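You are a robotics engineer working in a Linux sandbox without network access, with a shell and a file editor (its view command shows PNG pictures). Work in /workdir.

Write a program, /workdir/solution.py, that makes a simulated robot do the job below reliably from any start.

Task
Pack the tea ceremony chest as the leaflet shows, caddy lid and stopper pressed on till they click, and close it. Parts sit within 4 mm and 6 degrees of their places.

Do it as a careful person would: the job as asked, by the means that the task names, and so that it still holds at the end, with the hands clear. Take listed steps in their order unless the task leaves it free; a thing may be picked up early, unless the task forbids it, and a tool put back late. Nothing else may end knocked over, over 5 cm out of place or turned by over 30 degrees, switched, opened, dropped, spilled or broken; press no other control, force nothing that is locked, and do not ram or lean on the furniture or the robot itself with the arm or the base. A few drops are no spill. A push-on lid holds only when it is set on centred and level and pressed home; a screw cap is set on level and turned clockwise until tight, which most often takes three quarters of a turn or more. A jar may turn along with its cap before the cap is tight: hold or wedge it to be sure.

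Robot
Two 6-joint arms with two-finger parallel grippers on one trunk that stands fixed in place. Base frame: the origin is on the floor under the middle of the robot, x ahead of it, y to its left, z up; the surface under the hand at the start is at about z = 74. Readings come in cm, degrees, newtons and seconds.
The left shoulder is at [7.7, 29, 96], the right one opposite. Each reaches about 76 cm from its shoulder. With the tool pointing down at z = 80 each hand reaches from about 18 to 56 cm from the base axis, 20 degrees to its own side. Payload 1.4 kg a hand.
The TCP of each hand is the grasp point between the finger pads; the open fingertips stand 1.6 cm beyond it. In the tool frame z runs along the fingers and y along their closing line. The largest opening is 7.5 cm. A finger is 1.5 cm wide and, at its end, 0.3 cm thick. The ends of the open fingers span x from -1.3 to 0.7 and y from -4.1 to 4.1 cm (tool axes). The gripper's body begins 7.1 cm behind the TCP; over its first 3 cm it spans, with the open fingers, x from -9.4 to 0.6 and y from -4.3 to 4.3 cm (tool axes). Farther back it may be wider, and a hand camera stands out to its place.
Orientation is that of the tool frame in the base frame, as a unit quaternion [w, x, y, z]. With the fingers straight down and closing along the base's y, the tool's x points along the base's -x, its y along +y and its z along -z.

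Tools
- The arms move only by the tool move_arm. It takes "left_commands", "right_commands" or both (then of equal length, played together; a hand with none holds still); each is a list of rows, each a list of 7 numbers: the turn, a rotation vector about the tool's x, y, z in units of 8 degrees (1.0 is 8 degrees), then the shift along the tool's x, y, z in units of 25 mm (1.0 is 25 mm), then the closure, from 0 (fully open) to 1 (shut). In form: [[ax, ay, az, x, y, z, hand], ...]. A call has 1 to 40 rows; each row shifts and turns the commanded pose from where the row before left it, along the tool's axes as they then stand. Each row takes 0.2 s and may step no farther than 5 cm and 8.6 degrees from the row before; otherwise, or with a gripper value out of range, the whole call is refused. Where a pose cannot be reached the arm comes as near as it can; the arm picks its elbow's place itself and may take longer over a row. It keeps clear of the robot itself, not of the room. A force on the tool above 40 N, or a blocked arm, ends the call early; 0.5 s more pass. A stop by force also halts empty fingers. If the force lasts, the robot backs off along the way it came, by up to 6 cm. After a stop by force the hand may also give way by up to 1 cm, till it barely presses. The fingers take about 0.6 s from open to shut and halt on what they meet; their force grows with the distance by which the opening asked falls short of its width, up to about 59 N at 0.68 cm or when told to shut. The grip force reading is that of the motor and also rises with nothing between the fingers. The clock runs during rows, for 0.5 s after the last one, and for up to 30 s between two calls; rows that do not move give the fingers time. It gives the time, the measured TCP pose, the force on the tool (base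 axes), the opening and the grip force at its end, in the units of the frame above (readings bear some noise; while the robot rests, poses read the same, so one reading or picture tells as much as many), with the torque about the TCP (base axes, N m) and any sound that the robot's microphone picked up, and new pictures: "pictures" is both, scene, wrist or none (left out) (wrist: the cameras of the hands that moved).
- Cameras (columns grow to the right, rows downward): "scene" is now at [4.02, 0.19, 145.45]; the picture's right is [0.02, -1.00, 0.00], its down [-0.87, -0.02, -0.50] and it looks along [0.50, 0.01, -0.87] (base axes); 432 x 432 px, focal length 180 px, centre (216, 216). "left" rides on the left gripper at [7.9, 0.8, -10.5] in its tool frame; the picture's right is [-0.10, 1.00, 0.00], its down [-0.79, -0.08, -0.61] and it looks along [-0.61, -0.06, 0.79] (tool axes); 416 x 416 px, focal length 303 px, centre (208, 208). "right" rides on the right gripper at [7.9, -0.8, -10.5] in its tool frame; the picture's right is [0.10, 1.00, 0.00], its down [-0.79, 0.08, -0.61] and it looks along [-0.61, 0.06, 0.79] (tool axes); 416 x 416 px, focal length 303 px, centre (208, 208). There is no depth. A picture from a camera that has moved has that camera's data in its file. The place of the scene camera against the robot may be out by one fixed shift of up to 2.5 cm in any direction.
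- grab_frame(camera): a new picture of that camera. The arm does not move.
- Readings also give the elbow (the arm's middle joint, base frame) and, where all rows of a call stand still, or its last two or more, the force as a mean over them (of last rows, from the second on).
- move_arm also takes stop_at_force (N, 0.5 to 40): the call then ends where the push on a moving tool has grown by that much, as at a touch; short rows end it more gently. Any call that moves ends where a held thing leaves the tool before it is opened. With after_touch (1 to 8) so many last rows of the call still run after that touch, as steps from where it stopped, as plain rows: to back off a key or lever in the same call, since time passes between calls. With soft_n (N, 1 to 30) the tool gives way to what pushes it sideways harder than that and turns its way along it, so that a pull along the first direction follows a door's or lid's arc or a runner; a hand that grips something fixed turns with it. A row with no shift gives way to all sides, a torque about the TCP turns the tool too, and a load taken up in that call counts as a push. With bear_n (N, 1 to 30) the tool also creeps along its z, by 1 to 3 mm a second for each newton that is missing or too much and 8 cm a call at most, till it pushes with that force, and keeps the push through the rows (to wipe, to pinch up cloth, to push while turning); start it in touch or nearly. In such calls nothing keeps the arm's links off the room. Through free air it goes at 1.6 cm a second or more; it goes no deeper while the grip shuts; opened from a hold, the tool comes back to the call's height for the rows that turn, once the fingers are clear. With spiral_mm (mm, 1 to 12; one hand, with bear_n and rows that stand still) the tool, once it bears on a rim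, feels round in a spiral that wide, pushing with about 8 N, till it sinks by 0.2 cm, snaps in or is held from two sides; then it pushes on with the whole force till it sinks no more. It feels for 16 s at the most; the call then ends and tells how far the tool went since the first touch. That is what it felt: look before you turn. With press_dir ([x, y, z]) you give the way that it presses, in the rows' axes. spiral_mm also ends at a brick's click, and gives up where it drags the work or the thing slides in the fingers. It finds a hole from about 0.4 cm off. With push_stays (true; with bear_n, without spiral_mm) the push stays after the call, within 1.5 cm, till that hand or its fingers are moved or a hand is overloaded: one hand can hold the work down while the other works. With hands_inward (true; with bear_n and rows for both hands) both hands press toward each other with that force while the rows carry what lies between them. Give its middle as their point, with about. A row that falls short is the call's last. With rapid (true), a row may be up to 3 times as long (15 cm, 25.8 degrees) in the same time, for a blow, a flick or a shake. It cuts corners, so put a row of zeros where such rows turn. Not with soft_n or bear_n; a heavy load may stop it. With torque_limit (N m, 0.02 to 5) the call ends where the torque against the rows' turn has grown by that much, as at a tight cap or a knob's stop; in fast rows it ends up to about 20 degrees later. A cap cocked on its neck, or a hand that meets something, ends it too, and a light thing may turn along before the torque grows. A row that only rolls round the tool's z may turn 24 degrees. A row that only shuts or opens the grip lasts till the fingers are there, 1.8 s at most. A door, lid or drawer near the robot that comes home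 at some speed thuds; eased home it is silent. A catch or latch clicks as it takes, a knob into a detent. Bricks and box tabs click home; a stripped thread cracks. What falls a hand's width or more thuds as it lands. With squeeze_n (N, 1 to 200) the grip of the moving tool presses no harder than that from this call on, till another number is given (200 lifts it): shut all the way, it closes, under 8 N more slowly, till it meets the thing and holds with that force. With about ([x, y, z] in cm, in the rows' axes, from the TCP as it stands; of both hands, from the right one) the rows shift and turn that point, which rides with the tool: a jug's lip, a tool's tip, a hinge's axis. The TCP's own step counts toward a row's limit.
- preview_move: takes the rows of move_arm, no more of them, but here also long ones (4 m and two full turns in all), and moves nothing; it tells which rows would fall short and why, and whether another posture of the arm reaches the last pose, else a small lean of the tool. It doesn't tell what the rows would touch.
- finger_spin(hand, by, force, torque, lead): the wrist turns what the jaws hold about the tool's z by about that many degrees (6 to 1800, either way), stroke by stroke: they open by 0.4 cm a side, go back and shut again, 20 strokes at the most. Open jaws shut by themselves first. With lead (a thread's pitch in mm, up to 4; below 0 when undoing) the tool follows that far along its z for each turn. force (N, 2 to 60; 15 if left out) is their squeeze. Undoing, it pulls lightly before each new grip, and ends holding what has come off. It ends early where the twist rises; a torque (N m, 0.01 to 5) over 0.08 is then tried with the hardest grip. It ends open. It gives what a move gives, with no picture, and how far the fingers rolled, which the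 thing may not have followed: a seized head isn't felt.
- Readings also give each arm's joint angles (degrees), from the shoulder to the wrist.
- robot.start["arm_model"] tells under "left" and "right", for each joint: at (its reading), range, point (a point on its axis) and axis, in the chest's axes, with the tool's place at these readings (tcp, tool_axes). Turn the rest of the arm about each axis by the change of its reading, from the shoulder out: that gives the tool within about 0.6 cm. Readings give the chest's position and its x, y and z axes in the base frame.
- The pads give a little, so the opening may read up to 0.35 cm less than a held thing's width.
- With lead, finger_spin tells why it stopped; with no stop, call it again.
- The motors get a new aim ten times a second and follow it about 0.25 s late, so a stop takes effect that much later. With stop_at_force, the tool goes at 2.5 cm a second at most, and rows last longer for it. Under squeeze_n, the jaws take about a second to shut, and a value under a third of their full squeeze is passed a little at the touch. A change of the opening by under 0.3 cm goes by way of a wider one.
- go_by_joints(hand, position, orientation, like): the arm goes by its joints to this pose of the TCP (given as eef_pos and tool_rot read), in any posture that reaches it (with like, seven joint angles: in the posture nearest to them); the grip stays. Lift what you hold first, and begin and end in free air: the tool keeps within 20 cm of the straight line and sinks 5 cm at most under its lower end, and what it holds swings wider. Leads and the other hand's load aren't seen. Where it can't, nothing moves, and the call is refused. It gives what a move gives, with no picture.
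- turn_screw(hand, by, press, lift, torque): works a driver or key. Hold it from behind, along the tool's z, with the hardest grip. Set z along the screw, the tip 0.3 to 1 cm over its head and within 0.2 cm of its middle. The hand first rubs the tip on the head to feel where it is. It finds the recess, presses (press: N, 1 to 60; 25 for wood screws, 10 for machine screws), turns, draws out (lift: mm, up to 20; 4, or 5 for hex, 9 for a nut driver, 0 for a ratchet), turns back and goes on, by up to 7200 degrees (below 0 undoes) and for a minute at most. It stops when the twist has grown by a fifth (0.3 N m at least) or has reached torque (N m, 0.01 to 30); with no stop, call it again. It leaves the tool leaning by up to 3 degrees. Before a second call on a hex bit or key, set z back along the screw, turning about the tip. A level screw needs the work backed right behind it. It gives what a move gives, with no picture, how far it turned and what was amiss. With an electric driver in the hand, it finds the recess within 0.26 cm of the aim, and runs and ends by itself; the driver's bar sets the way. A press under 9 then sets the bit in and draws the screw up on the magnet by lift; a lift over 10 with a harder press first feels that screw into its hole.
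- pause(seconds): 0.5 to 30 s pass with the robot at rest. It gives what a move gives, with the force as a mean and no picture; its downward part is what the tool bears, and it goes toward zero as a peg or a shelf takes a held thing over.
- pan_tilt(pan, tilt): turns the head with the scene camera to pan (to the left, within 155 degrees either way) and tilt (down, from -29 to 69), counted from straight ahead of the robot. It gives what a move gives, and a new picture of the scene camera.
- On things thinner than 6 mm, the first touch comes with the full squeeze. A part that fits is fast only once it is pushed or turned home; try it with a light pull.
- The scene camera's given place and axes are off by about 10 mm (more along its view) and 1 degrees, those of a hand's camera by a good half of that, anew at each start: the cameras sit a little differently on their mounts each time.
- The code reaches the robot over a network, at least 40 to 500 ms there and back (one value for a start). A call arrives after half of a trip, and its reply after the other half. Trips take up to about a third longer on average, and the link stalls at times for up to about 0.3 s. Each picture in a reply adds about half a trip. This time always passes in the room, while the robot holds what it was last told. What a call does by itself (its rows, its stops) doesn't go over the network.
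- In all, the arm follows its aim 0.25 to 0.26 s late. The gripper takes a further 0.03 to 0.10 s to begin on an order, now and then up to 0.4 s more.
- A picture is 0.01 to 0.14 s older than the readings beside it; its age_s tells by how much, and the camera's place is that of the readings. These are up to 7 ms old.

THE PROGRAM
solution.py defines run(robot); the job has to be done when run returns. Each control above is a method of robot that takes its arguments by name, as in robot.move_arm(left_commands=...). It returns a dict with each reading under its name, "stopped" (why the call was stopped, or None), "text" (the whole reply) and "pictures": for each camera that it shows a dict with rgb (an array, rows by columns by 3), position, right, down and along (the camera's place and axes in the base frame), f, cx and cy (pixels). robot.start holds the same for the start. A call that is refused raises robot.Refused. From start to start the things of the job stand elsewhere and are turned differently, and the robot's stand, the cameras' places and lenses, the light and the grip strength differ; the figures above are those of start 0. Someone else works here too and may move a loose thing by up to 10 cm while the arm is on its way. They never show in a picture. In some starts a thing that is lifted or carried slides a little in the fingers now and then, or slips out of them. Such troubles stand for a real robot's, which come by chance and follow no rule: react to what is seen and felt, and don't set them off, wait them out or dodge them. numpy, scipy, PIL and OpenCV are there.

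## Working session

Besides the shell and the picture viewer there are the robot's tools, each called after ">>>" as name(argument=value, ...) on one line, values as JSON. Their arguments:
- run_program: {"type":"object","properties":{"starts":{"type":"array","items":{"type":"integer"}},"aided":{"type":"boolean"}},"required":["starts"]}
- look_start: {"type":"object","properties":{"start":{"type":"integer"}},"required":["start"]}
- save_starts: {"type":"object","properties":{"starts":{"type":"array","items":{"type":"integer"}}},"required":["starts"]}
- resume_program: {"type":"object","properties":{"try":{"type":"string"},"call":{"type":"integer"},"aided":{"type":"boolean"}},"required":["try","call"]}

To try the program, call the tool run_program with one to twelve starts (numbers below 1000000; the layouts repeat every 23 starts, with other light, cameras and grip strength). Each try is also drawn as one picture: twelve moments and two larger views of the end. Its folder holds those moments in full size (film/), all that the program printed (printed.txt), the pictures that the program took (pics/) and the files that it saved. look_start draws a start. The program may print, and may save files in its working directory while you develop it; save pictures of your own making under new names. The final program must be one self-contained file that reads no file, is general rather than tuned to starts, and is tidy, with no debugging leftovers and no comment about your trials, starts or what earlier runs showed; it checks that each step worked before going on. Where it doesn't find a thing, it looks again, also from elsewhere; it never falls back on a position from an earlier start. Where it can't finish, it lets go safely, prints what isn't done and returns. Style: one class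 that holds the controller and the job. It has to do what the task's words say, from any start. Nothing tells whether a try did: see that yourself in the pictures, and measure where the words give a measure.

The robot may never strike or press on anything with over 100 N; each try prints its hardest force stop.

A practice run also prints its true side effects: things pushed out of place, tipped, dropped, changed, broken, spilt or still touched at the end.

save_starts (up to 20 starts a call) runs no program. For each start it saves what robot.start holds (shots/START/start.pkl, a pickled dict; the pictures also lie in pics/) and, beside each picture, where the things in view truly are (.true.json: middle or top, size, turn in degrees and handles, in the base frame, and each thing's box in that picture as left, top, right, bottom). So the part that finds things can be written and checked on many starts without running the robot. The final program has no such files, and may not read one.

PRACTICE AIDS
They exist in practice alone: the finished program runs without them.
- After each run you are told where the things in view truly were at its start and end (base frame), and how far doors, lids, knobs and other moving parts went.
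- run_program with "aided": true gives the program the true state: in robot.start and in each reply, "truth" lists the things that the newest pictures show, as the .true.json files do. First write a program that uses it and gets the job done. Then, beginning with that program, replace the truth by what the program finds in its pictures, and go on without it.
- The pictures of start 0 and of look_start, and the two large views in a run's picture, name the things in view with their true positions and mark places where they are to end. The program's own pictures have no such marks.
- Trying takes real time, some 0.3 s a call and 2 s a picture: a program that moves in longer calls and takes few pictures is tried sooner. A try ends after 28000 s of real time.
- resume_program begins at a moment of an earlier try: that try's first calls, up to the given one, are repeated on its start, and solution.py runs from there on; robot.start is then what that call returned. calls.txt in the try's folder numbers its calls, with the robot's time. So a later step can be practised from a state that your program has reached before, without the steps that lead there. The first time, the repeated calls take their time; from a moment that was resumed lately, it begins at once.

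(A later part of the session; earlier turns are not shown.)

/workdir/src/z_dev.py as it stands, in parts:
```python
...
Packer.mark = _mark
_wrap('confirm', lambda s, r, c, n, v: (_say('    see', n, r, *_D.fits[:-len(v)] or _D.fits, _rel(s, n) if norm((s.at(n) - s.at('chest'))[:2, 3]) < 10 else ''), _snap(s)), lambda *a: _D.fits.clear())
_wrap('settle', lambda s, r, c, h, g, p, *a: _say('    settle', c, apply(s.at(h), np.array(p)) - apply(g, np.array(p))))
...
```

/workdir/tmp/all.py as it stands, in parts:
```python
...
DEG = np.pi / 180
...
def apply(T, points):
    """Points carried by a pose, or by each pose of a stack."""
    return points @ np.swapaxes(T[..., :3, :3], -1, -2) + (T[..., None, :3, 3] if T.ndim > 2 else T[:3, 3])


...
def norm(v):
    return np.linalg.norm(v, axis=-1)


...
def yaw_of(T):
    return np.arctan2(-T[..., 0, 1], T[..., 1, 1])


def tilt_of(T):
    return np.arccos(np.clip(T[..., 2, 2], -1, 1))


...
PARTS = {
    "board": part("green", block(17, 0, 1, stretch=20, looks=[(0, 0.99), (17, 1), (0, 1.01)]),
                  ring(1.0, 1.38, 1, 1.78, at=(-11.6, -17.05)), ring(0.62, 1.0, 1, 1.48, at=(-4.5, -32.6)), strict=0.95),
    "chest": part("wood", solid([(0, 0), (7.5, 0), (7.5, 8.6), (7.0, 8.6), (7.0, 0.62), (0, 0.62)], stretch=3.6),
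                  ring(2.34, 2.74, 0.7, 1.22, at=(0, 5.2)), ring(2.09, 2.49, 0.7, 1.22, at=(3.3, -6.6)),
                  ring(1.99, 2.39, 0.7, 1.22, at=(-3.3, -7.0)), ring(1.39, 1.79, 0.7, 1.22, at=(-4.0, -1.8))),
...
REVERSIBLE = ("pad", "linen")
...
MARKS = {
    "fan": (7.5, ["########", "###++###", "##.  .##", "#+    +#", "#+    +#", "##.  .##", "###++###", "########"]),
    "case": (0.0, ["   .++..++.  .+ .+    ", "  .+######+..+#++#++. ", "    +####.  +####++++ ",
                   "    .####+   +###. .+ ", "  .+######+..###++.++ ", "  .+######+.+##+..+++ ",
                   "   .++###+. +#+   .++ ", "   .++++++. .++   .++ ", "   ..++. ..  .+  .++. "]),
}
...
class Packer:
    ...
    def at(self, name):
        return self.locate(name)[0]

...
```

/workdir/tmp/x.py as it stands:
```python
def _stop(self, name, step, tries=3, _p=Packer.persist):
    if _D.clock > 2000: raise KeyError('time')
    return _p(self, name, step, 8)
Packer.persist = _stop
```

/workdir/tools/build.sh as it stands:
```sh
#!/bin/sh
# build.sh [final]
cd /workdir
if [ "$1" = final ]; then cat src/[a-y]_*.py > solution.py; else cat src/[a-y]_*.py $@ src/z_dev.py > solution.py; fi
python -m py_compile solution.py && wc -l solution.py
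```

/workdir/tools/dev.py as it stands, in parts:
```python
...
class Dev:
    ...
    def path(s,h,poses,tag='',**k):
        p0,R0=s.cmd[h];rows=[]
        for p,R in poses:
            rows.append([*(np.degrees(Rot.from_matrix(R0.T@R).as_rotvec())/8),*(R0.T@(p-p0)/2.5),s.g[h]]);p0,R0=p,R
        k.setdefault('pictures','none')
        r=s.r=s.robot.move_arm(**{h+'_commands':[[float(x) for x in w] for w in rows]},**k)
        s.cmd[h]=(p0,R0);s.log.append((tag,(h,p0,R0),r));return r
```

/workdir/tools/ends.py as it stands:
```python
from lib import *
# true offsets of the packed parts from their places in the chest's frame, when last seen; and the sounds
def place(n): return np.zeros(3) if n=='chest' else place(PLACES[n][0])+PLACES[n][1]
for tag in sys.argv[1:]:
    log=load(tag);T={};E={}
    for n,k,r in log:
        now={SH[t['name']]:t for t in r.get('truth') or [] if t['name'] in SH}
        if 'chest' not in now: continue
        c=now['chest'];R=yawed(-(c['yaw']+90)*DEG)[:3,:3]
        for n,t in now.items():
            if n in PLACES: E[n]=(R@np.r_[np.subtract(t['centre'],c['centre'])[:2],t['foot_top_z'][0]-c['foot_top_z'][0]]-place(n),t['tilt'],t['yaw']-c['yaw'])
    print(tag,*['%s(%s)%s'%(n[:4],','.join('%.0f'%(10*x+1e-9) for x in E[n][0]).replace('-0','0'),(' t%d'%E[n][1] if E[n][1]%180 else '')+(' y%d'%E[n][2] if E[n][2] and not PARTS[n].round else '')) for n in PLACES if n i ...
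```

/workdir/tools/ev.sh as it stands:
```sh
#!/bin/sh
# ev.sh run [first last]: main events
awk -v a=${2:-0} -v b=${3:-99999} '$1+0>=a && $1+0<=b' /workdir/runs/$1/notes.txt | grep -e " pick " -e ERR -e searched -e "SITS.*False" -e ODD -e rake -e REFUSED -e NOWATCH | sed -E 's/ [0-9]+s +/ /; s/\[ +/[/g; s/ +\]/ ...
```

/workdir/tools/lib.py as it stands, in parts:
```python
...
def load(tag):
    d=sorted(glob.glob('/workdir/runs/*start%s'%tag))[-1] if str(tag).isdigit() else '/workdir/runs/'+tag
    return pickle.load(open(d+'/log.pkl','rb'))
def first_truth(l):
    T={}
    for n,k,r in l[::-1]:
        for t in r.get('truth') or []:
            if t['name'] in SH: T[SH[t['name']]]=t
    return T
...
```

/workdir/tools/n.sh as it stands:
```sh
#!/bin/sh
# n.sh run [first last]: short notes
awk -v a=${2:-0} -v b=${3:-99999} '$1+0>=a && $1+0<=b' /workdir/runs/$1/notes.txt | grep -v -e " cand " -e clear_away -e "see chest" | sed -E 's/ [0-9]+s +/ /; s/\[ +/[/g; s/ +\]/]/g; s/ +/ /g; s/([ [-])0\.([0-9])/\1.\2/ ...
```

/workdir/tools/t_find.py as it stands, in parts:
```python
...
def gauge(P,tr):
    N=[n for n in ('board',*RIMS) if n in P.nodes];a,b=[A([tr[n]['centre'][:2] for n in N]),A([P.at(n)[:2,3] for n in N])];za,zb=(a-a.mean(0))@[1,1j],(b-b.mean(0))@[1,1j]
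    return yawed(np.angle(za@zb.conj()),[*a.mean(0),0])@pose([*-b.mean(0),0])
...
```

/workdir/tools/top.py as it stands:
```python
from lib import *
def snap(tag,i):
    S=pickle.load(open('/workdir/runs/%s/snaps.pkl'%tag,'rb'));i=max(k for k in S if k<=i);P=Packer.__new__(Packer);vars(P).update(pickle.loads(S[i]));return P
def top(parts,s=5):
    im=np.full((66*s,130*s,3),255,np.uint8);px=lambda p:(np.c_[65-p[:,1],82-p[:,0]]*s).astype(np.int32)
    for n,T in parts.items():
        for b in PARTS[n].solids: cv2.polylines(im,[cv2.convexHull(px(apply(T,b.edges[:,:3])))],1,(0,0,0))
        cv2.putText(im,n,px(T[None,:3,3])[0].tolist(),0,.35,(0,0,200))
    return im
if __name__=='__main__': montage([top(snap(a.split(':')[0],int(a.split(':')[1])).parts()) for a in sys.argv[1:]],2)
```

>>> run_program(starts=[32,33,14,15,17,20], aided=true)

```text
start 32: the program ran to its end; ended at 86 s after 18 calls; force stops 0; side effects: none; picture: runs/025_start32/film.png
truly, at the start (base frame, cm): tea chest middle [52.8, -2.2, 79.3], turned -91.0 degrees; matcha bowl middle [50.9, -21.7, 77.8], turned -91.0 degrees; purple pad middle [54.2, -33.3, 75.4], turned 90.0 degrees; red caddy middle [39.3, -26.2, 76.6], turned 41.0 degrees; black tube middle [57.7, -42.0, 76.5], turned 27.0 degrees; bamboo whisk middle [47.2, -44.6, 77.4], turned -102.0 degrees; blue sweets jar middle [25.1, -27.9, 77.0], turned 165.0 degrees; linen roll middle [39.7, -39.9, 77.0], turned 173.0 degrees; upper tier middle [46.3, 29.7, 76.6], turned 81.0 degrees; scoop case middle [28.6, 24.8, 75.8], turned 81.0 degrees; folded hand fan middle [33.2, 24.0, 75.8], turned -91.0 degrees; chest lid middle [34.8, -2.0, 76.3], turned -91.0 degrees; caddy lid middle [39.3, -33.6, 76.0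], turned 171.0 degrees; straw stopper middle [28.5, -42.0, 74.9], turned -3.0 degrees; green work board middle [44.3, -2.1, 74.9], turned -91.0 degrees
truly, at the end (base frame, cm): tea chest middle [52.8, -2.2, 79.3], turned -91.0 degrees; matcha bowl middle [50.9, -21.7, 77.8], turned -91.0 degrees; purple pad middle [54.2, -33.3, 75.4], turned 90.0 degrees; red caddy middle [39.3, -26.2, 76.6], turned 41.0 degrees; black tube middle [57.7, -42.0, 76.5], turned 27.0 degrees; bamboo whisk middle [47.2, -44.6, 77.4], turned -102.0 degrees; blue sweets jar middle [25.1, -27.9, 77.0], turned 165.0 degrees; linen roll middle [39.7, -39.9, 77.0], turned 173.0 degrees; upper tier middle [46.3, 29.7, 76.6], turned 81.0 degrees; scoop case middle [28.6, 24.8, 75.8], turned 81.0 degrees; folded hand fan middle [33.2, 24.0, 75.8], turned -91.0 degrees; chest lid middle [34.8, -2.0, 76.3], turned -91.0 degrees; caddy lid middle [39.3, -33.6, 76.0], turned 171.0 degrees; straw stopper middle [28.5, -42.0, 74.9], turned -3.0 degrees; green work board middle [44.3, -2.1, 74.9], turned -91.0 degrees; tea ceremony chest leaflet middle [74.8, 0.3, 87.3], turned -87.0 degrees
: after(s, r, len(_D.log) - n, *a, **k)
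              ~~~~~^^^^^^^^^^^^^^^^^^^^^^^^^^^^^^^^
TypeError: <lambda>() takes 5 positional arguments but 6 were given

calls 19 real 250 cpu 55

start 33: the program ran to its end; ended at 82 s after 17 calls; force stops 0; side effects: none; picture: runs/025_start33/film.png
truly, at the start (base frame, cm): tea chest middle [53.0, 12.3, 79.3], turned -90.0 degrees; matcha bowl middle [51.4, -7.2, 77.8], turned -90.0 degrees; purple pad middle [72.0, -14.5, 74.4], turned -63.0 degrees; red caddy middle [28.8, -28.3, 76.2], turned -18.0 degrees; black tube middle [36.7, -12.5, 77.5], turned 132.0 degrees; bamboo whisk middle [56.0, -24.4, 78.4], turned 6.0 degrees; blue sweets jar middle [63.6, -15.4, 76.5], turned -162.0 degrees; pink holder middle [40.8, 28.2, 77.0], turned -90.0 degrees; linen roll middle [48.8, -27.5, 77.0], turned -90.0 degrees; upper tier middle [52.8, 37.5, 76.6], turned -90.0 degrees; scoop case middle [41.3, 48.4, 75.8], turned 84.0 degrees; folded hand fan middle [27.6, 35.3, 75.8], turned -78.0 degrees; chest lid middle [35.0, 12.2, 76.3], turned -90.0 degrees; caddy lid middle [46.0, -33.1, 75.0], turned 20.0 degrees; straw stopper middle [59.8, -2.0, 76.1], turned -51.0 degrees; green work board middle [44.5, 12.3, 74.9], turned -90.0 degrees
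truly, at the end (base frame, cm): tea chest middle [53.0, 12.3, 79.3], turned -90.0 degrees; matcha bowl middle [51.4, -7.2, 77.8], turned -90.0 degrees; purple pad middle [72.0, -14.5, 74.4], turned -63.0 degrees; red caddy middle [28.8, -28.3, 76.2], turned -18.0 degrees; black tube middle [36.7, -12.5, 77.5], turned 132.0 degrees; bamboo whisk middle [56.0, -24.4, 78.4], turned 6.0 degrees; blue sweets jar middle [63.6, -15.4, 76.5], turned -162.0 degrees; pink holder middle [40.8, 28.2, 77.0], turned -90.0 degrees; linen roll middle [48.8, -27.5, 77.0], turned -90.0 degrees; upper tier middle [52.8, 37.5, 76.6], turned -90.0 degrees; scoop case middle [41.3, 48.4, 75.8], turned 84.0 degrees; folded hand fan middle [27.6, 35.3, 75.8], turned -78.0 degrees; chest lid middle [35.0, 12.2, 76.3], turned -90.0 degrees; caddy lid middle [46.0, -33.1, 75.0], turned 20.0 degrees; green work board middle [44.5, 12.3, 74.9], turned -90.0 degrees; tea ceremony chest leaflet middle [77.4, 18.4, 87.3], turned -91.0 degrees
: after(s, r, len(_D.log) - n, *a, **k)
              ~~~~~^^^^^^^^^^^^^^^^^^^^^^^^^^^^^^^^
TypeError: <lambda>() takes 5 positional arguments but 6 were given

calls 18 real 250 cpu 59

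start 14: the program ran to its end; ended at 88 s after 18 calls; force stops 0; side effects: none; picture: runs/025_start14/film.png
truly, at the start (base frame, cm): tea chest middle [58.0, -8.0, 79.3], turned -90.0 degrees; matcha bowl middle [56.3, -27.5, 77.8], turned -90.0 degrees; purple pad middle [32.9, -45.6, 75.2], turned -91.0 degrees; red caddy middle [45.8, -25.0, 76.6], turned -90.0 degrees; black tube middle [71.6, -43.6, 76.0], turned 91.0 degrees; bamboo whisk middle [32.6, -31.5, 78.4], turned -15.0 degrees; blue sweets jar middle [43.6, -32.9, 77.5], turned 4.0 degrees; pink holder middle [46.0, 8.0, 77.0], turned -90.0 degrees; linen roll middle [39.5, -49.4, 77.0], turned 101.0 degrees; upper tier middle [58.0, 17.2, 76.6], turned -90.0 degrees; scoop case middle [45.5, 19.5, 75.8], turned -90.0 degrees; folded hand fan middle [34.4, 30.1, 75.7], turned -107.0 degrees; chest lid middle [40.0, -8.0, 76.3], turned -90.0 degrees; caddy lid middle [64.1, -51.2, 75.0], turned -121.0 degrees; straw stopper middle [65.6, -36.1, 76.1], turned 39.0 degrees; green work board middle [49.5, -8.0, 74.9], turned -90.0 degrees
truly, at the end (base frame, cm): tea chest middle [58.0, -8.0, 79.3], turned -90.0 degrees; matcha bowl middle [56.3, -27.5, 77.8], turned -90.0 degrees; purple pad middle [32.9, -45.6, 75.2], turned -91.0 degrees; red caddy middle [45.8, -25.0, 76.6], turned -90.0 degrees; black tube middle [71.6, -43.6, 76.0], turned 91.0 degrees; bamboo whisk middle [32.6, -31.5, 78.4], turned -15.0 degrees; blue sweets jar middle [43.6, -32.9, 77.5], turned 4.0 degrees; pink holder middle [46.0, 8.0, 77.0], turned -90.0 degrees; linen roll middle [39.5, -49.4, 77.0], turned 101.0 degrees; scoop case middle [45.5, 19.5, 75.8], turned -90.0 degrees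; chest lid middle [40.0, -8.0, 76.3], turned -90.0 degrees; caddy lid middle [64.1, -51.2, 75.0], turned -121.0 degrees; straw stopper middle [65.6, -36.1, 76.1], turned 39.0 degrees; green work board middle [49.5, -8.0, 74.9], turned -90.0 degrees; tea ceremony chest leaflet middle [83.0, -12.7, 87.3], turned -97.0 degrees
: after(s, r, len(_D.log) - n, *a, **k)
              ~~~~~^^^^^^^^^^^^^^^^^^^^^^^^^^^^^^^^
TypeError: <lambda>() takes 5 positional arguments but 6 were given

calls 19 real 270 cpu 63

start 15: the program ran to its end; ended at 95 s after 26 calls; force stops 0; side effects: none; picture: runs/025_start15/film.png
truly, at the start (base frame, cm): tea chest middle [58.0, 7.0, 79.3], turned -90.0 degrees; matcha bowl middle [56.3, -12.5, 77.8], turned -90.0 degrees; purple pad middle [54.6, -34.1, 74.4], turned -154.0 degrees; red caddy middle [46.6, -17.6, 76.6], turned 65.0 degrees; black tube middle [34.7, -32.5, 76.9], turned -46.0 degrees; bamboo whisk middle [72.7, -26.3, 75.2], turned 98.0 degrees; blue sweets jar middle [47.4, -34.3, 75.9], turned -180.0 degrees; pink holder middle [38.3, 21.5, 77.0], turned -16.0 degrees; linen roll middle [63.4, -18.1, 78.0], turned 83.0 degrees; upper tier middle [58.0, 32.2, 76.6], turned -90.0 degrees; scoop case middle [46.1, 44.3, 75.8], turned -94.0 degrees; folded hand fan middle [38.0, 33.0, 75.8], turned -90.0 degrees; chest lid middle [40.0, 7.0, 76.3], turned -90.0 degrees; caddy lid middle [31.7, -16.4, 75.8], turned -164.0 degrees; straw stopper middle [38.9, -20.6, 76.1], turned -94.0 degrees; green work board middle [49.5, 7.0, 74.9], turned -90.0 degrees
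truly, at the end (base frame, cm): tea chest middle [58.0, 7.0, 79.3], turned -90.0 degrees; bamboo whisk middle [72.7, -26.3, 75.2], turned 98.0 degrees; pink holder middle [38.3, 21.5, 77.0], turned -16.0 degrees; upper tier middle [58.0, 32.2, 76.6], turned -90.0 degrees; scoop case middle [46.1, 44.3, 75.8], turned -94.0 degrees; folded hand fan middle [38.0, 33.0, 75.8], turned -90.0 degrees; chest lid middle [40.0, 7.0, 76.3], turned -90.0 degrees; caddy lid middle [31.7, -16.4, 75.8], turned -164.0 degrees; green work board middle [49.5, 7.0, 74.9], turned -90.0 degrees; tea ceremony chest leaflet middle [81.5, 3.8, 87.3], turned -82.0 degrees
: after(s, r, len(_D.log) - n, *a, **k)
              ~~~~~^^^^^^^^^^^^^^^^^^^^^^^^^^^^^^^^
TypeError: <lambda>() takes 5 positional arguments but 6 were given

calls 27 real 287 cpu 74

start 17: the program ran to its end; ended at 172 s after 44 calls; force stops 0; side effects: none; picture: runs/025_start17/film.png
truly, at the start (base frame, cm): tea chest middle [58.0, 7.0, 79.3], turned -90.0 degrees; matcha bowl middle [56.3, -12.5, 77.8], turned -90.0 degrees; purple pad middle [63.8, -28.2, 75.4], turned -160.0 degrees; red caddy middle [45.0, -10.6, 76.6], turned 154.0 degrees; black tube middle [32.9, -22.2, 77.5], turned -1.0 degrees; bamboo whisk middle [61.4, -20.4, 78.4], turned 81.0 degrees; blue sweets jar middle [30.8, -11.3, 77.0], turned 82.0 degrees; pink holder middle [30.4, 36.5, 75.3], turned -88.0 degrees; linen roll middle [34.5, -33.7, 74.9], turned 0.0 degrees; upper tier middle [58.0, 32.2, 76.6], turned -90.0 degrees; scoop case middle [45.5, 34.5, 75.8], turned -90.0 degrees; folded hand fan middle [38.0, 33.0, 75.8], turned -90.0 degrees; chest lid middle [40.0, 7.0, 76.3], turned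 -90.0 degrees; caddy lid middle [39.0, -37.9, 75.0], turned 148.0 degrees; straw stopper middle [54.5, -29.2, 76.1], turned -117.0 degrees; green work board middle [49.5, 7.0, 74.9], turned -90.0 degrees
truly, at the end (base frame, cm): tea chest middle [58.0, 7.0, 79.3], turned -90.0 degrees; matcha bowl middle [56.3, -12.5, 77.8], turned -90.0 degrees; purple pad middle [63.8, -28.2, 75.4], turned -160.0 degrees; red caddy middle [45.0, -10.6, 76.6], turned 154.0 degrees; black tube middle [32.9, -22.2, 77.5], turned -1.0 degrees; bamboo whisk middle [61.4, -20.4, 78.4], turned 81.0 degrees; blue sweets jar middle [30.8, -11.3, 77.0], turned 82.0 degrees; pink holder middle [30.4, 36.5, 75.3], turned -88.0 degrees; linen roll middle [34.5, -33.7, 74.9], turned 0.0 degrees; upper tier middle [58.0, 32.2, 76.6], turned -90.0 degrees; scoop case middle [45.5, 34.5, 75.8], turned -90.0 degrees; folded hand fan middle [38.0, 33.0, 75.8], turned -90.0 degrees; chest lid middle [40.0, 7.0, 76.3], turned -90.0 degrees; caddy lid middle [39.0, -37.9, 75.0], turned 148.0 degrees; green work board middle [49.5, 7.0, 74.9], turned -90.0 degrees; tea ceremony chest leaflet middle [81.0, 0.5, 87.3], turned -86.0 degrees
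: after(s, r, len(_D.log) - n, *a, **k)
              ~~~~~^^^^^^^^^^^^^^^^^^^^^^^^^^^^^^^^
TypeError: <lambda>() takes 5 positional arguments but 6 were given

calls 45 real 407 cpu 106

start 20: the program ran to its end; ended at 155 s after 35 calls; force stops 0; side effects: none; picture: runs/025_start20/film.png
truly, at the start (base frame, cm): tea chest middle [57.4, -2.6, 79.3], turned -90.0 degrees; matcha bowl middle [55.7, -22.1, 77.8], turned -90.0 degrees; purple pad middle [51.3, -33.3, 75.4], turned -76.0 degrees; red caddy middle [41.4, -20.8, 76.6], turned 110.0 degrees; black tube middle [37.8, -37.8, 77.5], turned -15.0 degrees; bamboo whisk middle [34.0, -17.7, 78.4], turned -176.0 degrees; blue sweets jar middle [69.8, -30.4, 75.8], turned -96.0 degrees; pink holder middle [33.0, 28.2, 77.0], turned 136.0 degrees; linen roll middle [51.3, -43.5, 74.9], turned -180.0 degrees; upper tier middle [57.4, 22.6, 76.6], turned -90.0 degrees; scoop case middle [45.7, 28.3, 75.8], turned -85.0 degrees; folded hand fan middle [41.4, 25.5, 75.8], turned -93.0 degrees; chest lid middle [39.4, -2.6, 76.3], turned -90.0 degrees; caddy lid middle [41.5, -46.8, 75.0], turned -89.0 degrees; straw stopper middle [34.1, -28.3, 76.1], turned 44.0 degrees; green work board middle [48.9, -2.6, 74.9], turned -90.0 degrees
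truly, at the end (base frame, cm): tea chest middle [57.4, -2.6, 79.3], turned -90.0 degrees; matcha bowl middle [55.7, -22.1, 77.8], turned -90.0 degrees; purple pad middle [51.3, -33.3, 75.4], turned -76.0 degrees; red caddy middle [41.4, -20.8, 76.6], turned 110.0 degrees; black tube middle [37.8, -37.8, 77.5], turned -15.0 degrees; bamboo whisk middle [34.0, -17.7, 78.4], turned -176.0 degrees; blue sweets jar middle [69.8, -30.4, 75.8], turned -96.0 degrees; pink holder middle [33.0, 28.2, 77.0], turned 136.0 degrees; linen roll middle [51.3, -43.5, 74.9], turned -180.0 degrees; upper tier middle [57.4, 22.6, 76.6], turned -90.0 degrees; scoop case middle [45.7, 28.3, 75.8], turned -85.0 degrees; folded hand fan middle [41.4, 25.5, 75.8], turned -93.0 degrees; chest lid middle [39.4, -2.6, 76.3], turned -90.0 degrees; caddy lid middle [41.5, -46.8, 75.0], turned -89.0 degrees; straw stopper middle [34.1, -28.3, 76.1], turned 44.0 degrees; green work board middle [48.9, -2.6, 74.9], turned -90.0 degrees
: after(s, r, len(_D.log) - n, *a, **k)
              ~~~~~^^^^^^^^^^^^^^^^^^^^^^^^^^^^^^^^
TypeError: <lambda>() takes 5 positional arguments but 6 were given

calls 36 real 412 cpu 119
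```

```bash
cd /workdir; sed -i "s/_wrap('confirm', lambda s, r, c, n, v:/_wrap('confirm', lambda s, r, c, n, v, *a:/" src/z_dev.py; cat > tools/mapcheck.py <<'E'
from top import *
from t_find import gauge
for tag in sys.argv[1:]:
    S=pickle.load(open('/workdir/runs/%s/snaps.pkl'%tag,'rb'));i=min(S);P=snap(tag,i);l=load(tag);tr=first_truth(l[:i+1]);G=gauge(P,tr);o=[tag,'calls',i]
    s=tag.split('start')[1]
    if not os.path.exists(f'/workdir/sv/{s}.pkl'): pickle.dump(l[:15],open(f'/workdir/sv/{s}.pkl','wb'))
    for n in list(PARTS)[1:]:
        T=G@P.at(n);t=tr.get(n)
        if not t: o.append(n+'?');continue
        e=apply(T,PARTS[n].middle)-t['centre'];tt=min(t['tilt'],180-t['tilt']) if n in REVERSIBLE else t['tilt'];dt=tilt_of(T)/DEG-tt;per=360 if n in MARKS else 180;dy=0 if PARTS[n].round else (yaw_of(T)/DEG-t['yaw']-90+per/2)%per-per/2
        if norm(e)>.35 or abs(dt)>4 or abs(dy)>3: o.append('BAD %s %s dt%.0f dy%.0f'%(n,e,dt,dy))
    print(*o)
E
cd tools; python mapcheck.py 025_start{32,33,14,15,17,20}; grep cand ../runs/025_start17/notes.txt | tail -n +16 | cut -c1-170; grep cand ../runs/025_start20/notes.txt | tail -n +16 | cut -c1-170; cd ..; tools/build.sh tmp/x.py
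```

```text
025_start32 calls 14
025_start33 calls 14
025_start14 calls 14
025_start15 calls 23 BAD whisk [-0.46 -0.07  0.22] dt-5 dy0
025_start17 calls 41
025_start20 calls 32
14 48s    cand tube 0.49 [ 32.  -22.2  74.7] t1 0.30 [55.5 -0.5 77.8] t97 0.27 [ 55.6 -11.9  78.7] t112
23 99s    cand tube 0.55 [ 31.9 -22.2  75. ] t1
32 117s    cand tube 0.37 [48.6 -3.2 77.3] t93 0.25 [55.  -8.3 76.9] t87 0.25 [55.6 -0.1 76.7] t89
41 155s    cand tube 0.33 [57.4 -4.  79.2] t126
14 52s    cand tube 0.54 [ 37.6 -37.6  75. ] t1 0.31 [ 52.9 -12.5  77.4] t87 0.23 [76.1 13.4 75.4] t73
23 100s    cand tube 0.61 [ 37.6 -37.6  74.9] t1
23 100s    cand linen 0.53 [ 51.2 -46.3  74.8] t89 0.40 [ 72.1 -17.7  74.9] t90 0.33 [77.9 13.5 74.7] t61
32 140s    cand linen 0.60 [ 51.2 -46.3  74.9] t92
2283 solution.py
```

>>> run_program(starts=[32,33,14,15,17,20], aided=true)

```text
start 32: the program ran to its end; ended at 1070 s after 730 calls; force stops 0; side effects: none; picture: runs/026_start32/film.png
truly, at the start (base frame, cm): tea chest middle [52.8, -2.2, 79.3], turned -91.0 degrees; matcha bowl middle [50.9, -21.7, 77.8], turned -91.0 degrees; purple pad middle [54.2, -33.3, 75.4], turned 90.0 degrees; red caddy middle [39.3, -26.2, 76.6], turned 41.0 degrees; black tube middle [57.7, -42.0, 76.5], turned 27.0 degrees; bamboo whisk middle [47.2, -44.6, 77.4], turned -102.0 degrees; blue sweets jar middle [25.1, -27.9, 77.0], turned 165.0 degrees; linen roll middle [39.7, -39.9, 77.0], turned 173.0 degrees; upper tier middle [46.3, 29.7, 76.6], turned 81.0 degrees; scoop case middle [28.6, 24.8, 75.8], turned 81.0 degrees; folded hand fan middle [33.2, 24.0, 75.8], turned -91.0 degrees; chest lid middle [34.8, -2.0, 76.3], turned -91.0 degrees; caddy lid middle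 [39.3, -33.6, 76.0], turned 171.0 degrees; straw stopper middle [28.5, -42.0, 74.9], turned -3.0 degrees; green work board middle [44.3, -2.1, 74.9], turned -91.0 degrees
truly, at the end (base frame, cm): tea chest middle [39.3, -1.7, 79.3], turned -91.0 degrees; upper tier middle [39.3, -1.8, 84.6], turned 89.0 degrees; chest lid middle [39.2, -1.8, 86.9], turned -91.0 degrees; green work board middle [44.3, -2.1, 74.9], turned -91.0 degrees
Trying again: the jar is blocked from this side
Trying again: the stopper is blocked from this side
Trying again: the lid is blocked from this side
The chest is packed and closed.
calls 731 real 1679 cpu 131

start 33: the program ran to its end; ended at 1077 s after 744 calls; force stops 0; side effects: none; picture: runs/026_start33/film.png
truly, at the start (base frame, cm): tea chest middle [53.0, 12.3, 79.3], turned -90.0 degrees; matcha bowl middle [51.4, -7.2, 77.8], turned -90.0 degrees; purple pad middle [72.0, -14.5, 74.4], turned -63.0 degrees; red caddy middle [28.8, -28.3, 76.2], turned -18.0 degrees; black tube middle [36.7, -12.5, 77.5], turned 132.0 degrees; bamboo whisk middle [56.0, -24.4, 78.4], turned 6.0 degrees; blue sweets jar middle [63.6, -15.4, 76.5], turned -162.0 degrees; pink holder middle [40.8, 28.2, 77.0], turned -90.0 degrees; linen roll middle [48.8, -27.5, 77.0], turned -90.0 degrees; upper tier middle [52.8, 37.5, 76.6], turned -90.0 degrees; scoop case middle [41.3, 48.4, 75.8], turned 84.0 degrees; folded hand fan middle [27.6, 35.3, 75.8], turned -78.0 degrees; chest lid middle [35.0, 12.2, 76.3], turned -90.0 degrees; caddy lid middle [46.0, -33.1, 75.0], turned 20.0 degrees; straw stopper middle [59.8, -2.0, 76.1], turned -51.0 degrees; green work board middle [44.5, 12.3, 74.9], turned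 -90.0 degrees
truly, at the end (base frame, cm): tea chest middle [41.4, 9.5, 79.3], turned -89.0 degrees; upper tier middle [41.4, 9.4, 84.6], turned -89.0 degrees; chest lid middle [41.3, 9.4, 86.9], turned -89.0 degrees; green work board middle [44.5, 12.3, 74.9], turned -90.0 degrees
The chest is packed and closed.
calls 745 real 1713 cpu 122

start 14: the program ran to its end; ended at 1094 s after 728 calls; force stops 0; side effects: none; picture: runs/026_start14/film.png
truly, at the start (base frame, cm): tea chest middle [58.0, -8.0, 79.3], turned -90.0 degrees; matcha bowl middle [56.3, -27.5, 77.8], turned -90.0 degrees; purple pad middle [32.9, -45.6, 75.2], turned -91.0 degrees; red caddy middle [45.8, -25.0, 76.6], turned -90.0 degrees; black tube middle [71.6, -43.6, 76.0], turned 91.0 degrees; bamboo whisk middle [32.6, -31.5, 78.4], turned -15.0 degrees; blue sweets jar middle [43.6, -32.9, 77.5], turned 4.0 degrees; pink holder middle [46.0, 8.0, 77.0], turned -90.0 degrees; linen roll middle [39.5, -49.4, 77.0], turned 101.0 degrees; upper tier middle [58.0, 17.2, 76.6], turned -90.0 degrees; scoop case middle [45.5, 19.5, 75.8], turned -90.0 degrees; folded hand fan middle [34.4, 30.1, 75.7], turned -107.0 degrees; chest lid middle [40.0, -8.0, 76.3], turned -90.0 degrees; caddy lid middle [64.1, -51.2, 75.0], turned -121.0 degrees; straw stopper middle [65.6, -36.1, 76.1], turned 39.0 degrees; green work board middle [49.5, -8.0, 74.9], turned -90.0 degrees
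truly, at the end (base frame, cm): tea chest middle [38.2, -3.9, 79.3], turned -93.0 degrees; upper tier middle [38.3, -3.9, 84.6], turned -93.0 degrees; chest lid middle [38.3, -3.9, 86.9], turned -93.0 degrees; green work board middle [49.5, -8.0, 74.9], turned -90.0 degrees
The chest is packed and closed.
calls 729 real 1847 cpu 128

start 15: the program ran to its end; ended at 1212 s after 818 calls; force stops 0; side effects: none; picture: runs/026_start15/film.png
truly, at the start (base frame, cm): tea chest middle [58.0, 7.0, 79.3], turned -90.0 degrees; matcha bowl middle [56.3, -12.5, 77.8], turned -90.0 degrees; purple pad middle [54.6, -34.1, 74.4], turned -154.0 degrees; red caddy middle [46.6, -17.6, 76.6], turned 65.0 degrees; black tube middle [34.7, -32.5, 76.9], turned -46.0 degrees; bamboo whisk middle [72.7, -26.3, 75.2], turned 98.0 degrees; blue sweets jar middle [47.4, -34.3, 75.9], turned -180.0 degrees; pink holder middle [38.3, 21.5, 77.0], turned -16.0 degrees; linen roll middle [63.4, -18.1, 78.0], turned 83.0 degrees; upper tier middle [58.0, 32.2, 76.6], turned -90.0 degrees; scoop case middle [46.1, 44.3, 75.8], turned -94.0 degrees; folded hand fan middle [38.0, 33.0, 75.8], turned -90.0 degrees; chest lid middle [40.0, 7.0, 76.3], turned -90.0 degrees; caddy lid middle [31.7, -16.4, 75.8], turned -164.0 degrees; straw stopper middle [38.9, -20.6, 76.1], turned -94.0 degrees; green work board middle [49.5, 7.0, 74.9], turned -90.0 degrees
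truly, at the end (base frame, cm): tea chest middle [41.9, 4.2, 79.3], turned -89.0 degrees; upper tier middle [41.9, 4.2, 84.6], turned 91.0 degrees; chest lid middle [41.9, 4.2, 86.9], turned -89.0 degrees; green work board middle [49.5, 7.0, 74.9], turned -90.0 degrees
Trying again: the whisk is not where it was
Trying again: the whisk is blocked from this side
Trying again: the whisk is blocked from this side
The chest is packed and closed.
calls 819 real 2044 cpu 183

start 17: the program ran to its end; ended at 674 s after 283 calls; force stops 0; side effects: none; picture: runs/026_start17/film.png
truly, at the start (base frame, cm): tea chest middle [58.0, 7.0, 79.3], turned -90.0 degrees; matcha bowl middle [56.3, -12.5, 77.8], turned -90.0 degrees; purple pad middle [63.8, -28.2, 75.4], turned -160.0 degrees; red caddy middle [45.0, -10.6, 76.6], turned 154.0 degrees; black tube middle [32.9, -22.2, 77.5], turned -1.0 degrees; bamboo whisk middle [61.4, -20.4, 78.4], turned 81.0 degrees; blue sweets jar middle [30.8, -11.3, 77.0], turned 82.0 degrees; pink holder middle [30.4, 36.5, 75.3], turned -88.0 degrees; linen roll middle [34.5, -33.7, 74.9], turned 0.0 degrees; upper tier middle [58.0, 32.2, 76.6], turned -90.0 degrees; scoop case middle [45.5, 34.5, 75.8], turned -90.0 degrees; folded hand fan middle [38.0, 33.0, 75.8], turned -90.0 degrees; chest lid middle [40.0, 7.0, 76.3], turned -90.0 degrees; caddy lid middle [39.0, -37.9, 75.0], turned 148.0 degrees; straw stopper middle [54.5, -29.2, 76.1], turned -117.0 degrees; green work board middle [49.5, 7.0, 74.9], turned -90.0 degrees
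truly, at the end (base frame, cm): tea chest middle [41.3, 4.4, 79.3], turned -89.0 degrees; matcha bowl middle [41.1, 9.5, 78.4], turned -53.0 degrees; purple pad middle [63.8, -28.2, 75.4], turned -160.0 degrees; red caddy middle [45.0, -10.6, 76.6], turned 154.0 degrees; black tube middle [44.7, -2.3, 78.1], turned -4.0 degrees; bamboo whisk middle [61.4, -20.4, 78.4], turned 81.0 degrees; blue sweets jar middle [30.8, -11.3, 77.0], turned 82.0 degrees; pink holder middle [38.4, -19.0, 77.0], turned -100.0 degrees; linen roll middle [34.5, -33.7, 74.9], turned 0.0 degrees; upper tier middle [58.0, 32.2, 76.6], turned -90.0 degrees; scoop case middle [45.5, 34.5, 75.8], turned -90.0 degrees; folded hand fan middle [38.0, 33.0, 75.8], turned -90.0 degrees; chest lid middle [34.4, 61.9, 75.3], turned 45.0 degrees; caddy lid middle [39.0, -37.9, 75.0], turned 148.0 degrees; straw stopper middle [54.5, -29.2, 76.1], turned -117.0 degrees; green work board middle [49.5, 7.0, 74.9], turned -90.0 degrees
Trying again: the holder is not where it was
Trying again: the holder lies where no grip brings it to its place
Trying again: the holder lies where no grip brings it to its place
Trying again: the holder lies where no grip brings it to its place
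Trying again: the holder lies where no grip brings it to its place
Trying again: the holder lies where no grip brings it to its place
Stopped: the holder could not be brought to its place.  Not done: holder, jar, stopper, pad, whisk, caddy, linen, cap, tier, fan, case, lid.
calls 284 real 982 cpu 190

start 20: the program ran to its end; ended at 1444 s after 796 calls; force stops 0; side effects: none; picture: runs/026_start20/film.png
truly, at the start (base frame, cm): tea chest middle [57.4, -2.6, 79.3], turned -90.0 degrees; matcha bowl middle [55.7, -22.1, 77.8], turned -90.0 degrees; purple pad middle [51.3, -33.3, 75.4], turned -76.0 degrees; red caddy middle [41.4, -20.8, 76.6], turned 110.0 degrees; black tube middle [37.8, -37.8, 77.5], turned -15.0 degrees; bamboo whisk middle [34.0, -17.7, 78.4], turned -176.0 degrees; blue sweets jar middle [69.8, -30.4, 75.8], turned -96.0 degrees; pink holder middle [33.0, 28.2, 77.0], turned 136.0 degrees; linen roll middle [51.3, -43.5, 74.9], turned -180.0 degrees; upper tier middle [57.4, 22.6, 76.6], turned -90.0 degrees; scoop case middle [45.7, 28.3, 75.8], turned -85.0 degrees; folded hand fan middle [41.4, 25.5, 75.8], turned -93.0 degrees; chest lid middle [39.4, -2.6, 76.3], turned -90.0 degrees; caddy lid middle [41.5, -46.8, 75.0], turned -89.0 degrees; straw stopper middle [34.1, -28.3, 76.1], turned 44.0 degrees; green work board middle [48.9, -2.6, 74.9], turned -90.0 degrees
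truly, at the end (base frame, cm): tea chest middle [39.9, -2.4, 79.3], turned -89.0 degrees; upper tier middle [39.8, -2.4, 84.6], turned -89.0 degrees; chest lid middle [39.9, -2.4, 86.9], turned -89.0 degrees; green work board middle [48.9, -2.6, 74.9], turned -90.0 degrees
Trying again: the linen is blocked from this side
Trying again: the linen is blocked from this side
The chest is packed and closed.
calls 797 real 2350 cpu 215
```

```bash
cd /workdir/tools; python ends.py 026_start{32,33,14,15,20}; ./ev.sh 026_start17; ./n.sh 026_start17 140 230 | cut -c1-130
```

```text
026_start32 tube(-1,1,0) bowl(1,0,0) hold(-1,0,0) jar(0,-1,0) stop(0,-1,0) pad(0,0,0) whis(-1,1,0) cadd(1,0,0) line(-2,0,0) cap(1,0,0) tier(0,-1,0) y180 fan(1,-2,0) case(0,0,0) lid(-1,-1,0) ['snap', 'snap']
026_start33 tube(1,0,0) bowl(-1,0,0) hold(0,0,0) jar(-1,0,0) stop(-1,0,0) pad(0,0,0) whis(2,1,0) cadd(1,1,0) line(0,0,0) cap(1,1,0) tier(0,-1,0) fan(1,-1,0) case(-2,-1,0) lid(-1,-1,0) ['snap', 'pop', 'snap', 'snap']
026_start14 tube(0,1,0) bowl(0,0,0) hold(0,0,0) jar(1,0,0) stop(1,0,0) pad(1,0,0) whis(1,2,0) cadd(0,-1,0) line(0,0,0) cap(0,-1,0) tier(1,0,0) fan(2,0,0) y1 case(2,0,0) y1 lid(1,0,0) ['snap', 'snap']
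026_start15 tube(0,0,0) bowl(1,-1,0) hold(1,0,0) jar(1,1,0) stop(1,1,0) pad(1,-1,0) whis(0,2,0) cadd(0,0,0) line(2,0,0) cap(0,0,1) tier(0,0,0) y180 fan(1,0,0) case(-1,0,0) lid(0,0,0) ['snap', 'snap']
026_start20 tube(-1,0,0) bowl(0,0,0) hold(0,1,0) jar(-1,0,0) stop(-1,0,0) pad(0,0,0) whis(0,2,0) cadd(-2,-2,0) line(-1,0,0) cap(-2,-2,0) tier(-1,0,0) fan(-1,0,0) case(1,1,0) lid(0,0,0) ['snap', 'snap']
23 pick lid left h2.2 p15 last at [38.9 7.01 74.9] t0 TRUE [40.0 7.0 76.3] 0
43 pick chest left h7.0 p30 last at [56.9 7. 75.0] t0 TRUE [58.0 7.0 79.3] 0
59 pick tube left h3.7 p50 last at [31.8 -22.2 74.9] t1 TRUE [32.9 -22.2 77.5] 0
97 pick bowl right h4.7 p30 last at [55.2 -12.5 75.0] t0 TRUE [56.3 -12.5 77.8] 0
140 pick holder left h1.1 p65 stage at [27.3 36.5 75.2] t88 TRUE [30.4 36.5 75.3] 90
161 pick holder left h3.3 p60 stage at [44.8 49.7 75.5] t90 TRUE [44.4 51.1 75.3] 90
186 pick holder right h3.3 p10 last at [37.5 -19.2 74.9] t2 TRUE [38.4 -19.0 77.0] 180
190 ERR pick the holder is not where it was
209 searched holder 18 [37.3 -19.1 79.0] TRUE [38.4 -19.0 77.0]
209 rake holder
209 ERR rake the holder lies where no grip brings it to its place
227 searched holder 18 [37.3 -19.1 79.0] TRUE [38.4 -19.0 77.0]
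227 rake holder
227 ERR rake the holder lies where no grip brings it to its place
245 searched holder 18 [37.3 -19.1 79.0] TRUE [38.4 -19.0 77.0]
245 rake holder
245 ERR rake the holder lies where no grip brings it to its place
263 searched holder 18 [37.3 -19.1 79.] TRUE [38.4 -19.0 77.0]
263 rake holder
263 ERR rake the holder lies where no grip brings it to its place
281 searched holder 18 [37.3 -19.1 79.0] TRUE [38.4 -19.0 77.0]
281 rake holder
281 ERR rake the holder lies where no grip brings it to its place
281 ERR persist the holder could not be brought to its place
140 see bowl True l61/127 r87/139 bel [-.06 .07 -.07] t0.6 TRUE [-.11 -.1 -.02] t0
140 SITS bowl True bel [-.06 .07 -.07] t0.6 TRUE [-.11 -.1 -.02] t0
140 == holder pack
140 pick holder left h1.1 p65 stage at [27.31 36.51 75.23] t88 TRUE [30.4, 36.5, 75.3] 90
143 see holder True l90/60 
145 see holder True l82/68 
148 settle 2 [-.05 -.02 -.01]
149 picked holder True w 2.52
151 see holder True l88/28 
154 see holder True l75/29 l79/29 l64/37 
156 see holder True l74/32 l74/34 l75/35 
161 see holder True l88/62 
161 pick holder left h3.3 p60 stage at [44.87 49.74 75.56] t90 TRUE [44.4, 51.1, 75.3] 90
164 see holder True l81/61 
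166 see holder True l78/70 
171 settle 4 [.02 .07 .01]
172 picked holder True w 2.52
174 see holder True l77/62 
174 park right 15
179 see holder True l83/60 
181 see holder True l86/62 
186 see holder True l66/114 l75/113 
186 pick holder right h3.3 p10 last at [37.53 -19.2 74.98] t2 TRUE [38.4, -19.0, 77.0] 180
186 park left 15
190 see holder False r60/110 r56/102 
190 ERR pick the holder is not where it was
209 searched holder 18 [37.34 -19.12 79.01] TRUE [38.4, -19.0, 77.0]
209 rake holder
209 ERR rake the holder lies where no grip brings it to its place
227 searched holder 18 [37.33 -19.12 79.01] TRUE [38.4, -19.0, 77.0]
227 rake holder
227 ERR rake the holder lies where no grip brings it to its place
```

```bash
cd /workdir/tools; for s in 32 15 20; do echo == $s; ./n.sh 026_start$s | grep -B6 -e "ERR" | grep -v -e SITS -e "==" -e park | cut -c1-120; done; cat snapview.py; rm -f ../tmp/m.png; python snapview.py 026_start17 holder 143 145 151 161 164 166 174 186
```

```text
== 32
192 pick jar left h4.7 p55 last at [26.16 -28.25 74.52] t21 TRUE [25.1, -27.9, 77.0] 21
197 see jar True l80/115 
199 see jar True l77/133 
204 settle 4 [-.31 .28 -.1]
204 ERR pick the jar is blocked from this side
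--
246 pick stopper right h1.7 p55 stage at [28.73 -41.38 74.77] t92 TRUE [28.5, -42.0, 74.9] 90
249 see stopper True r87/51 
251 see stopper True r81/57 
256 settle 4 [.01 -.12 .77]
256 ERR pick the stopper is blocked from this side
--
660 pick lid left h2.2 p25 last at [30.65 52.65 73.98] t0 TRUE [30.2, 53.0, 75.3] 0
663 see lid True l77/302 
665 see lid True l74/284 
670 settle 4 [.38 .43 .04]
670 ERR pick the lid is blocked from this side
== 15
345 @dipped tool [.05 .15 -.02] F [-1.7, -2.4, 1.3] bel [-.05 .15 -.02] t0.4 TRUE [0. .1 0.] t0
350 see pad True - r88/67 bel [-.03 .1 -.13] t0.7 TRUE [0. .1 0.] t0
350 pick whisk right h1.1 p135 stage at [69.35 -26.34 74.82] t94 TRUE [72.7, -26.3, 75.2] 95
353 see whisk False r62/77 r63/76 
353 ERR pick the whisk is not where it was
--
398 see whisk True r60/34 r59/32 r70/35 
403 see whisk True r77/77 
403 pick whisk right h4.4 p65 stage at [35.52 -26.41 76.6] t96 TRUE [38.5, -23.9, 76.2] 96
406 see whisk True r80/80 
408 see whisk True r82/88 
413 settle 4 [.92 .58 .39]
413 ERR pick the whisk is blocked from this side
--
441 see whisk True r76/62 
446 see whisk True r82/68 
446 pick whisk right h4.4 p60 stage at [54.28 -41.05 76.] t96 TRUE [54.7, -37.7, 75.2] 96
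449 see whisk True r81/75 
451 see whisk True r77/91 
456 settle 4 [.27 -0. .37]
456 ERR pick the whisk is blocked from this side
== 20
431 pick linen right h3.0 p-120 stage at [51.29 -40.35 74.72] t89 TRUE [51.3, -43.5, 74.9] 90
434 see linen True r92/73 
436 see linen True r92/83 
441 settle 4 [.18 -.04 .44]
441 ERR pick the linen is blocked from this side
--
465 see linen True r76/90 
466 picked linen False w 4.09
466 pick linen right h3.0 p-120 stage at [51.24 -40.35 74.4] t90 TRUE [51.3, -43.5, 74.9] 90
469 see linen True r84/77 
471 see linen True r89/91 
476 settle 4 [.04 -.01 .51]
476 ERR pick the linen is blocked from this side
from lib import *
import lib
def restore(tag,i):
    S=pickle.load(open('/workdir/runs/%s/snaps.pkl'%tag,'rb'));k=max(j for j in S if j<=i)
    P=Packer.__new__(Packer);vars(P).update(pickle.loads(S[k]));return P
def views_at(P,log,i):
    out=[]
    while log[i][0]=='grab_frame': out=P.views_of(log[i][2])+out;i-=1
    return out
def crop(P,v,names,size=400,pad=1.25,T=None,marks=True):
    n=names[0];T=P.at(n) if T is None else T;c=project(v,apply(T,PARTS[n].points));m=(c.min(0)+c.max(0))/2;r=max(np.ptp(c,axis=0).max()/2*pad,25);s=size/2/r
    im=cv2.warpAffine((255*(v.rgb/255).clip(0,1)**.7).astype(np.uint8)[...,::-1],A([[s,0,size/2-s*m[0]],[0,s,size/2-s*m[1]]]),(size,size),flags=cv2.INTER_CUBIC)
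    for k,x in enumerate(names if marks else []):
        t=trace(x,PARTS[x].edges,T if k==0 else P.at(x),v,{**P.parts(),n:T})
        for u in t.pixels: cv2.circle(im,tuple(((u-m)*s+size/2).round().astype(int).tolist()),1,[(255,0,255),(255,255,0),(0,255,0)][min(k,2)],-1)
    return im
if __name__=='__main__':
    tag=sys.argv[1];names=sys.argv[2].split(',');log=load(tag);ims=[]
    for i in map(int,sys.argv[3:]):
        P=restore(tag,i)
        for v in views_at(P,log,i): ims.append(crop(P,v,names,int(os.environ.get('size',380)),float(os.environ.get('pad',1.35))))
    montage(ims,4)
```

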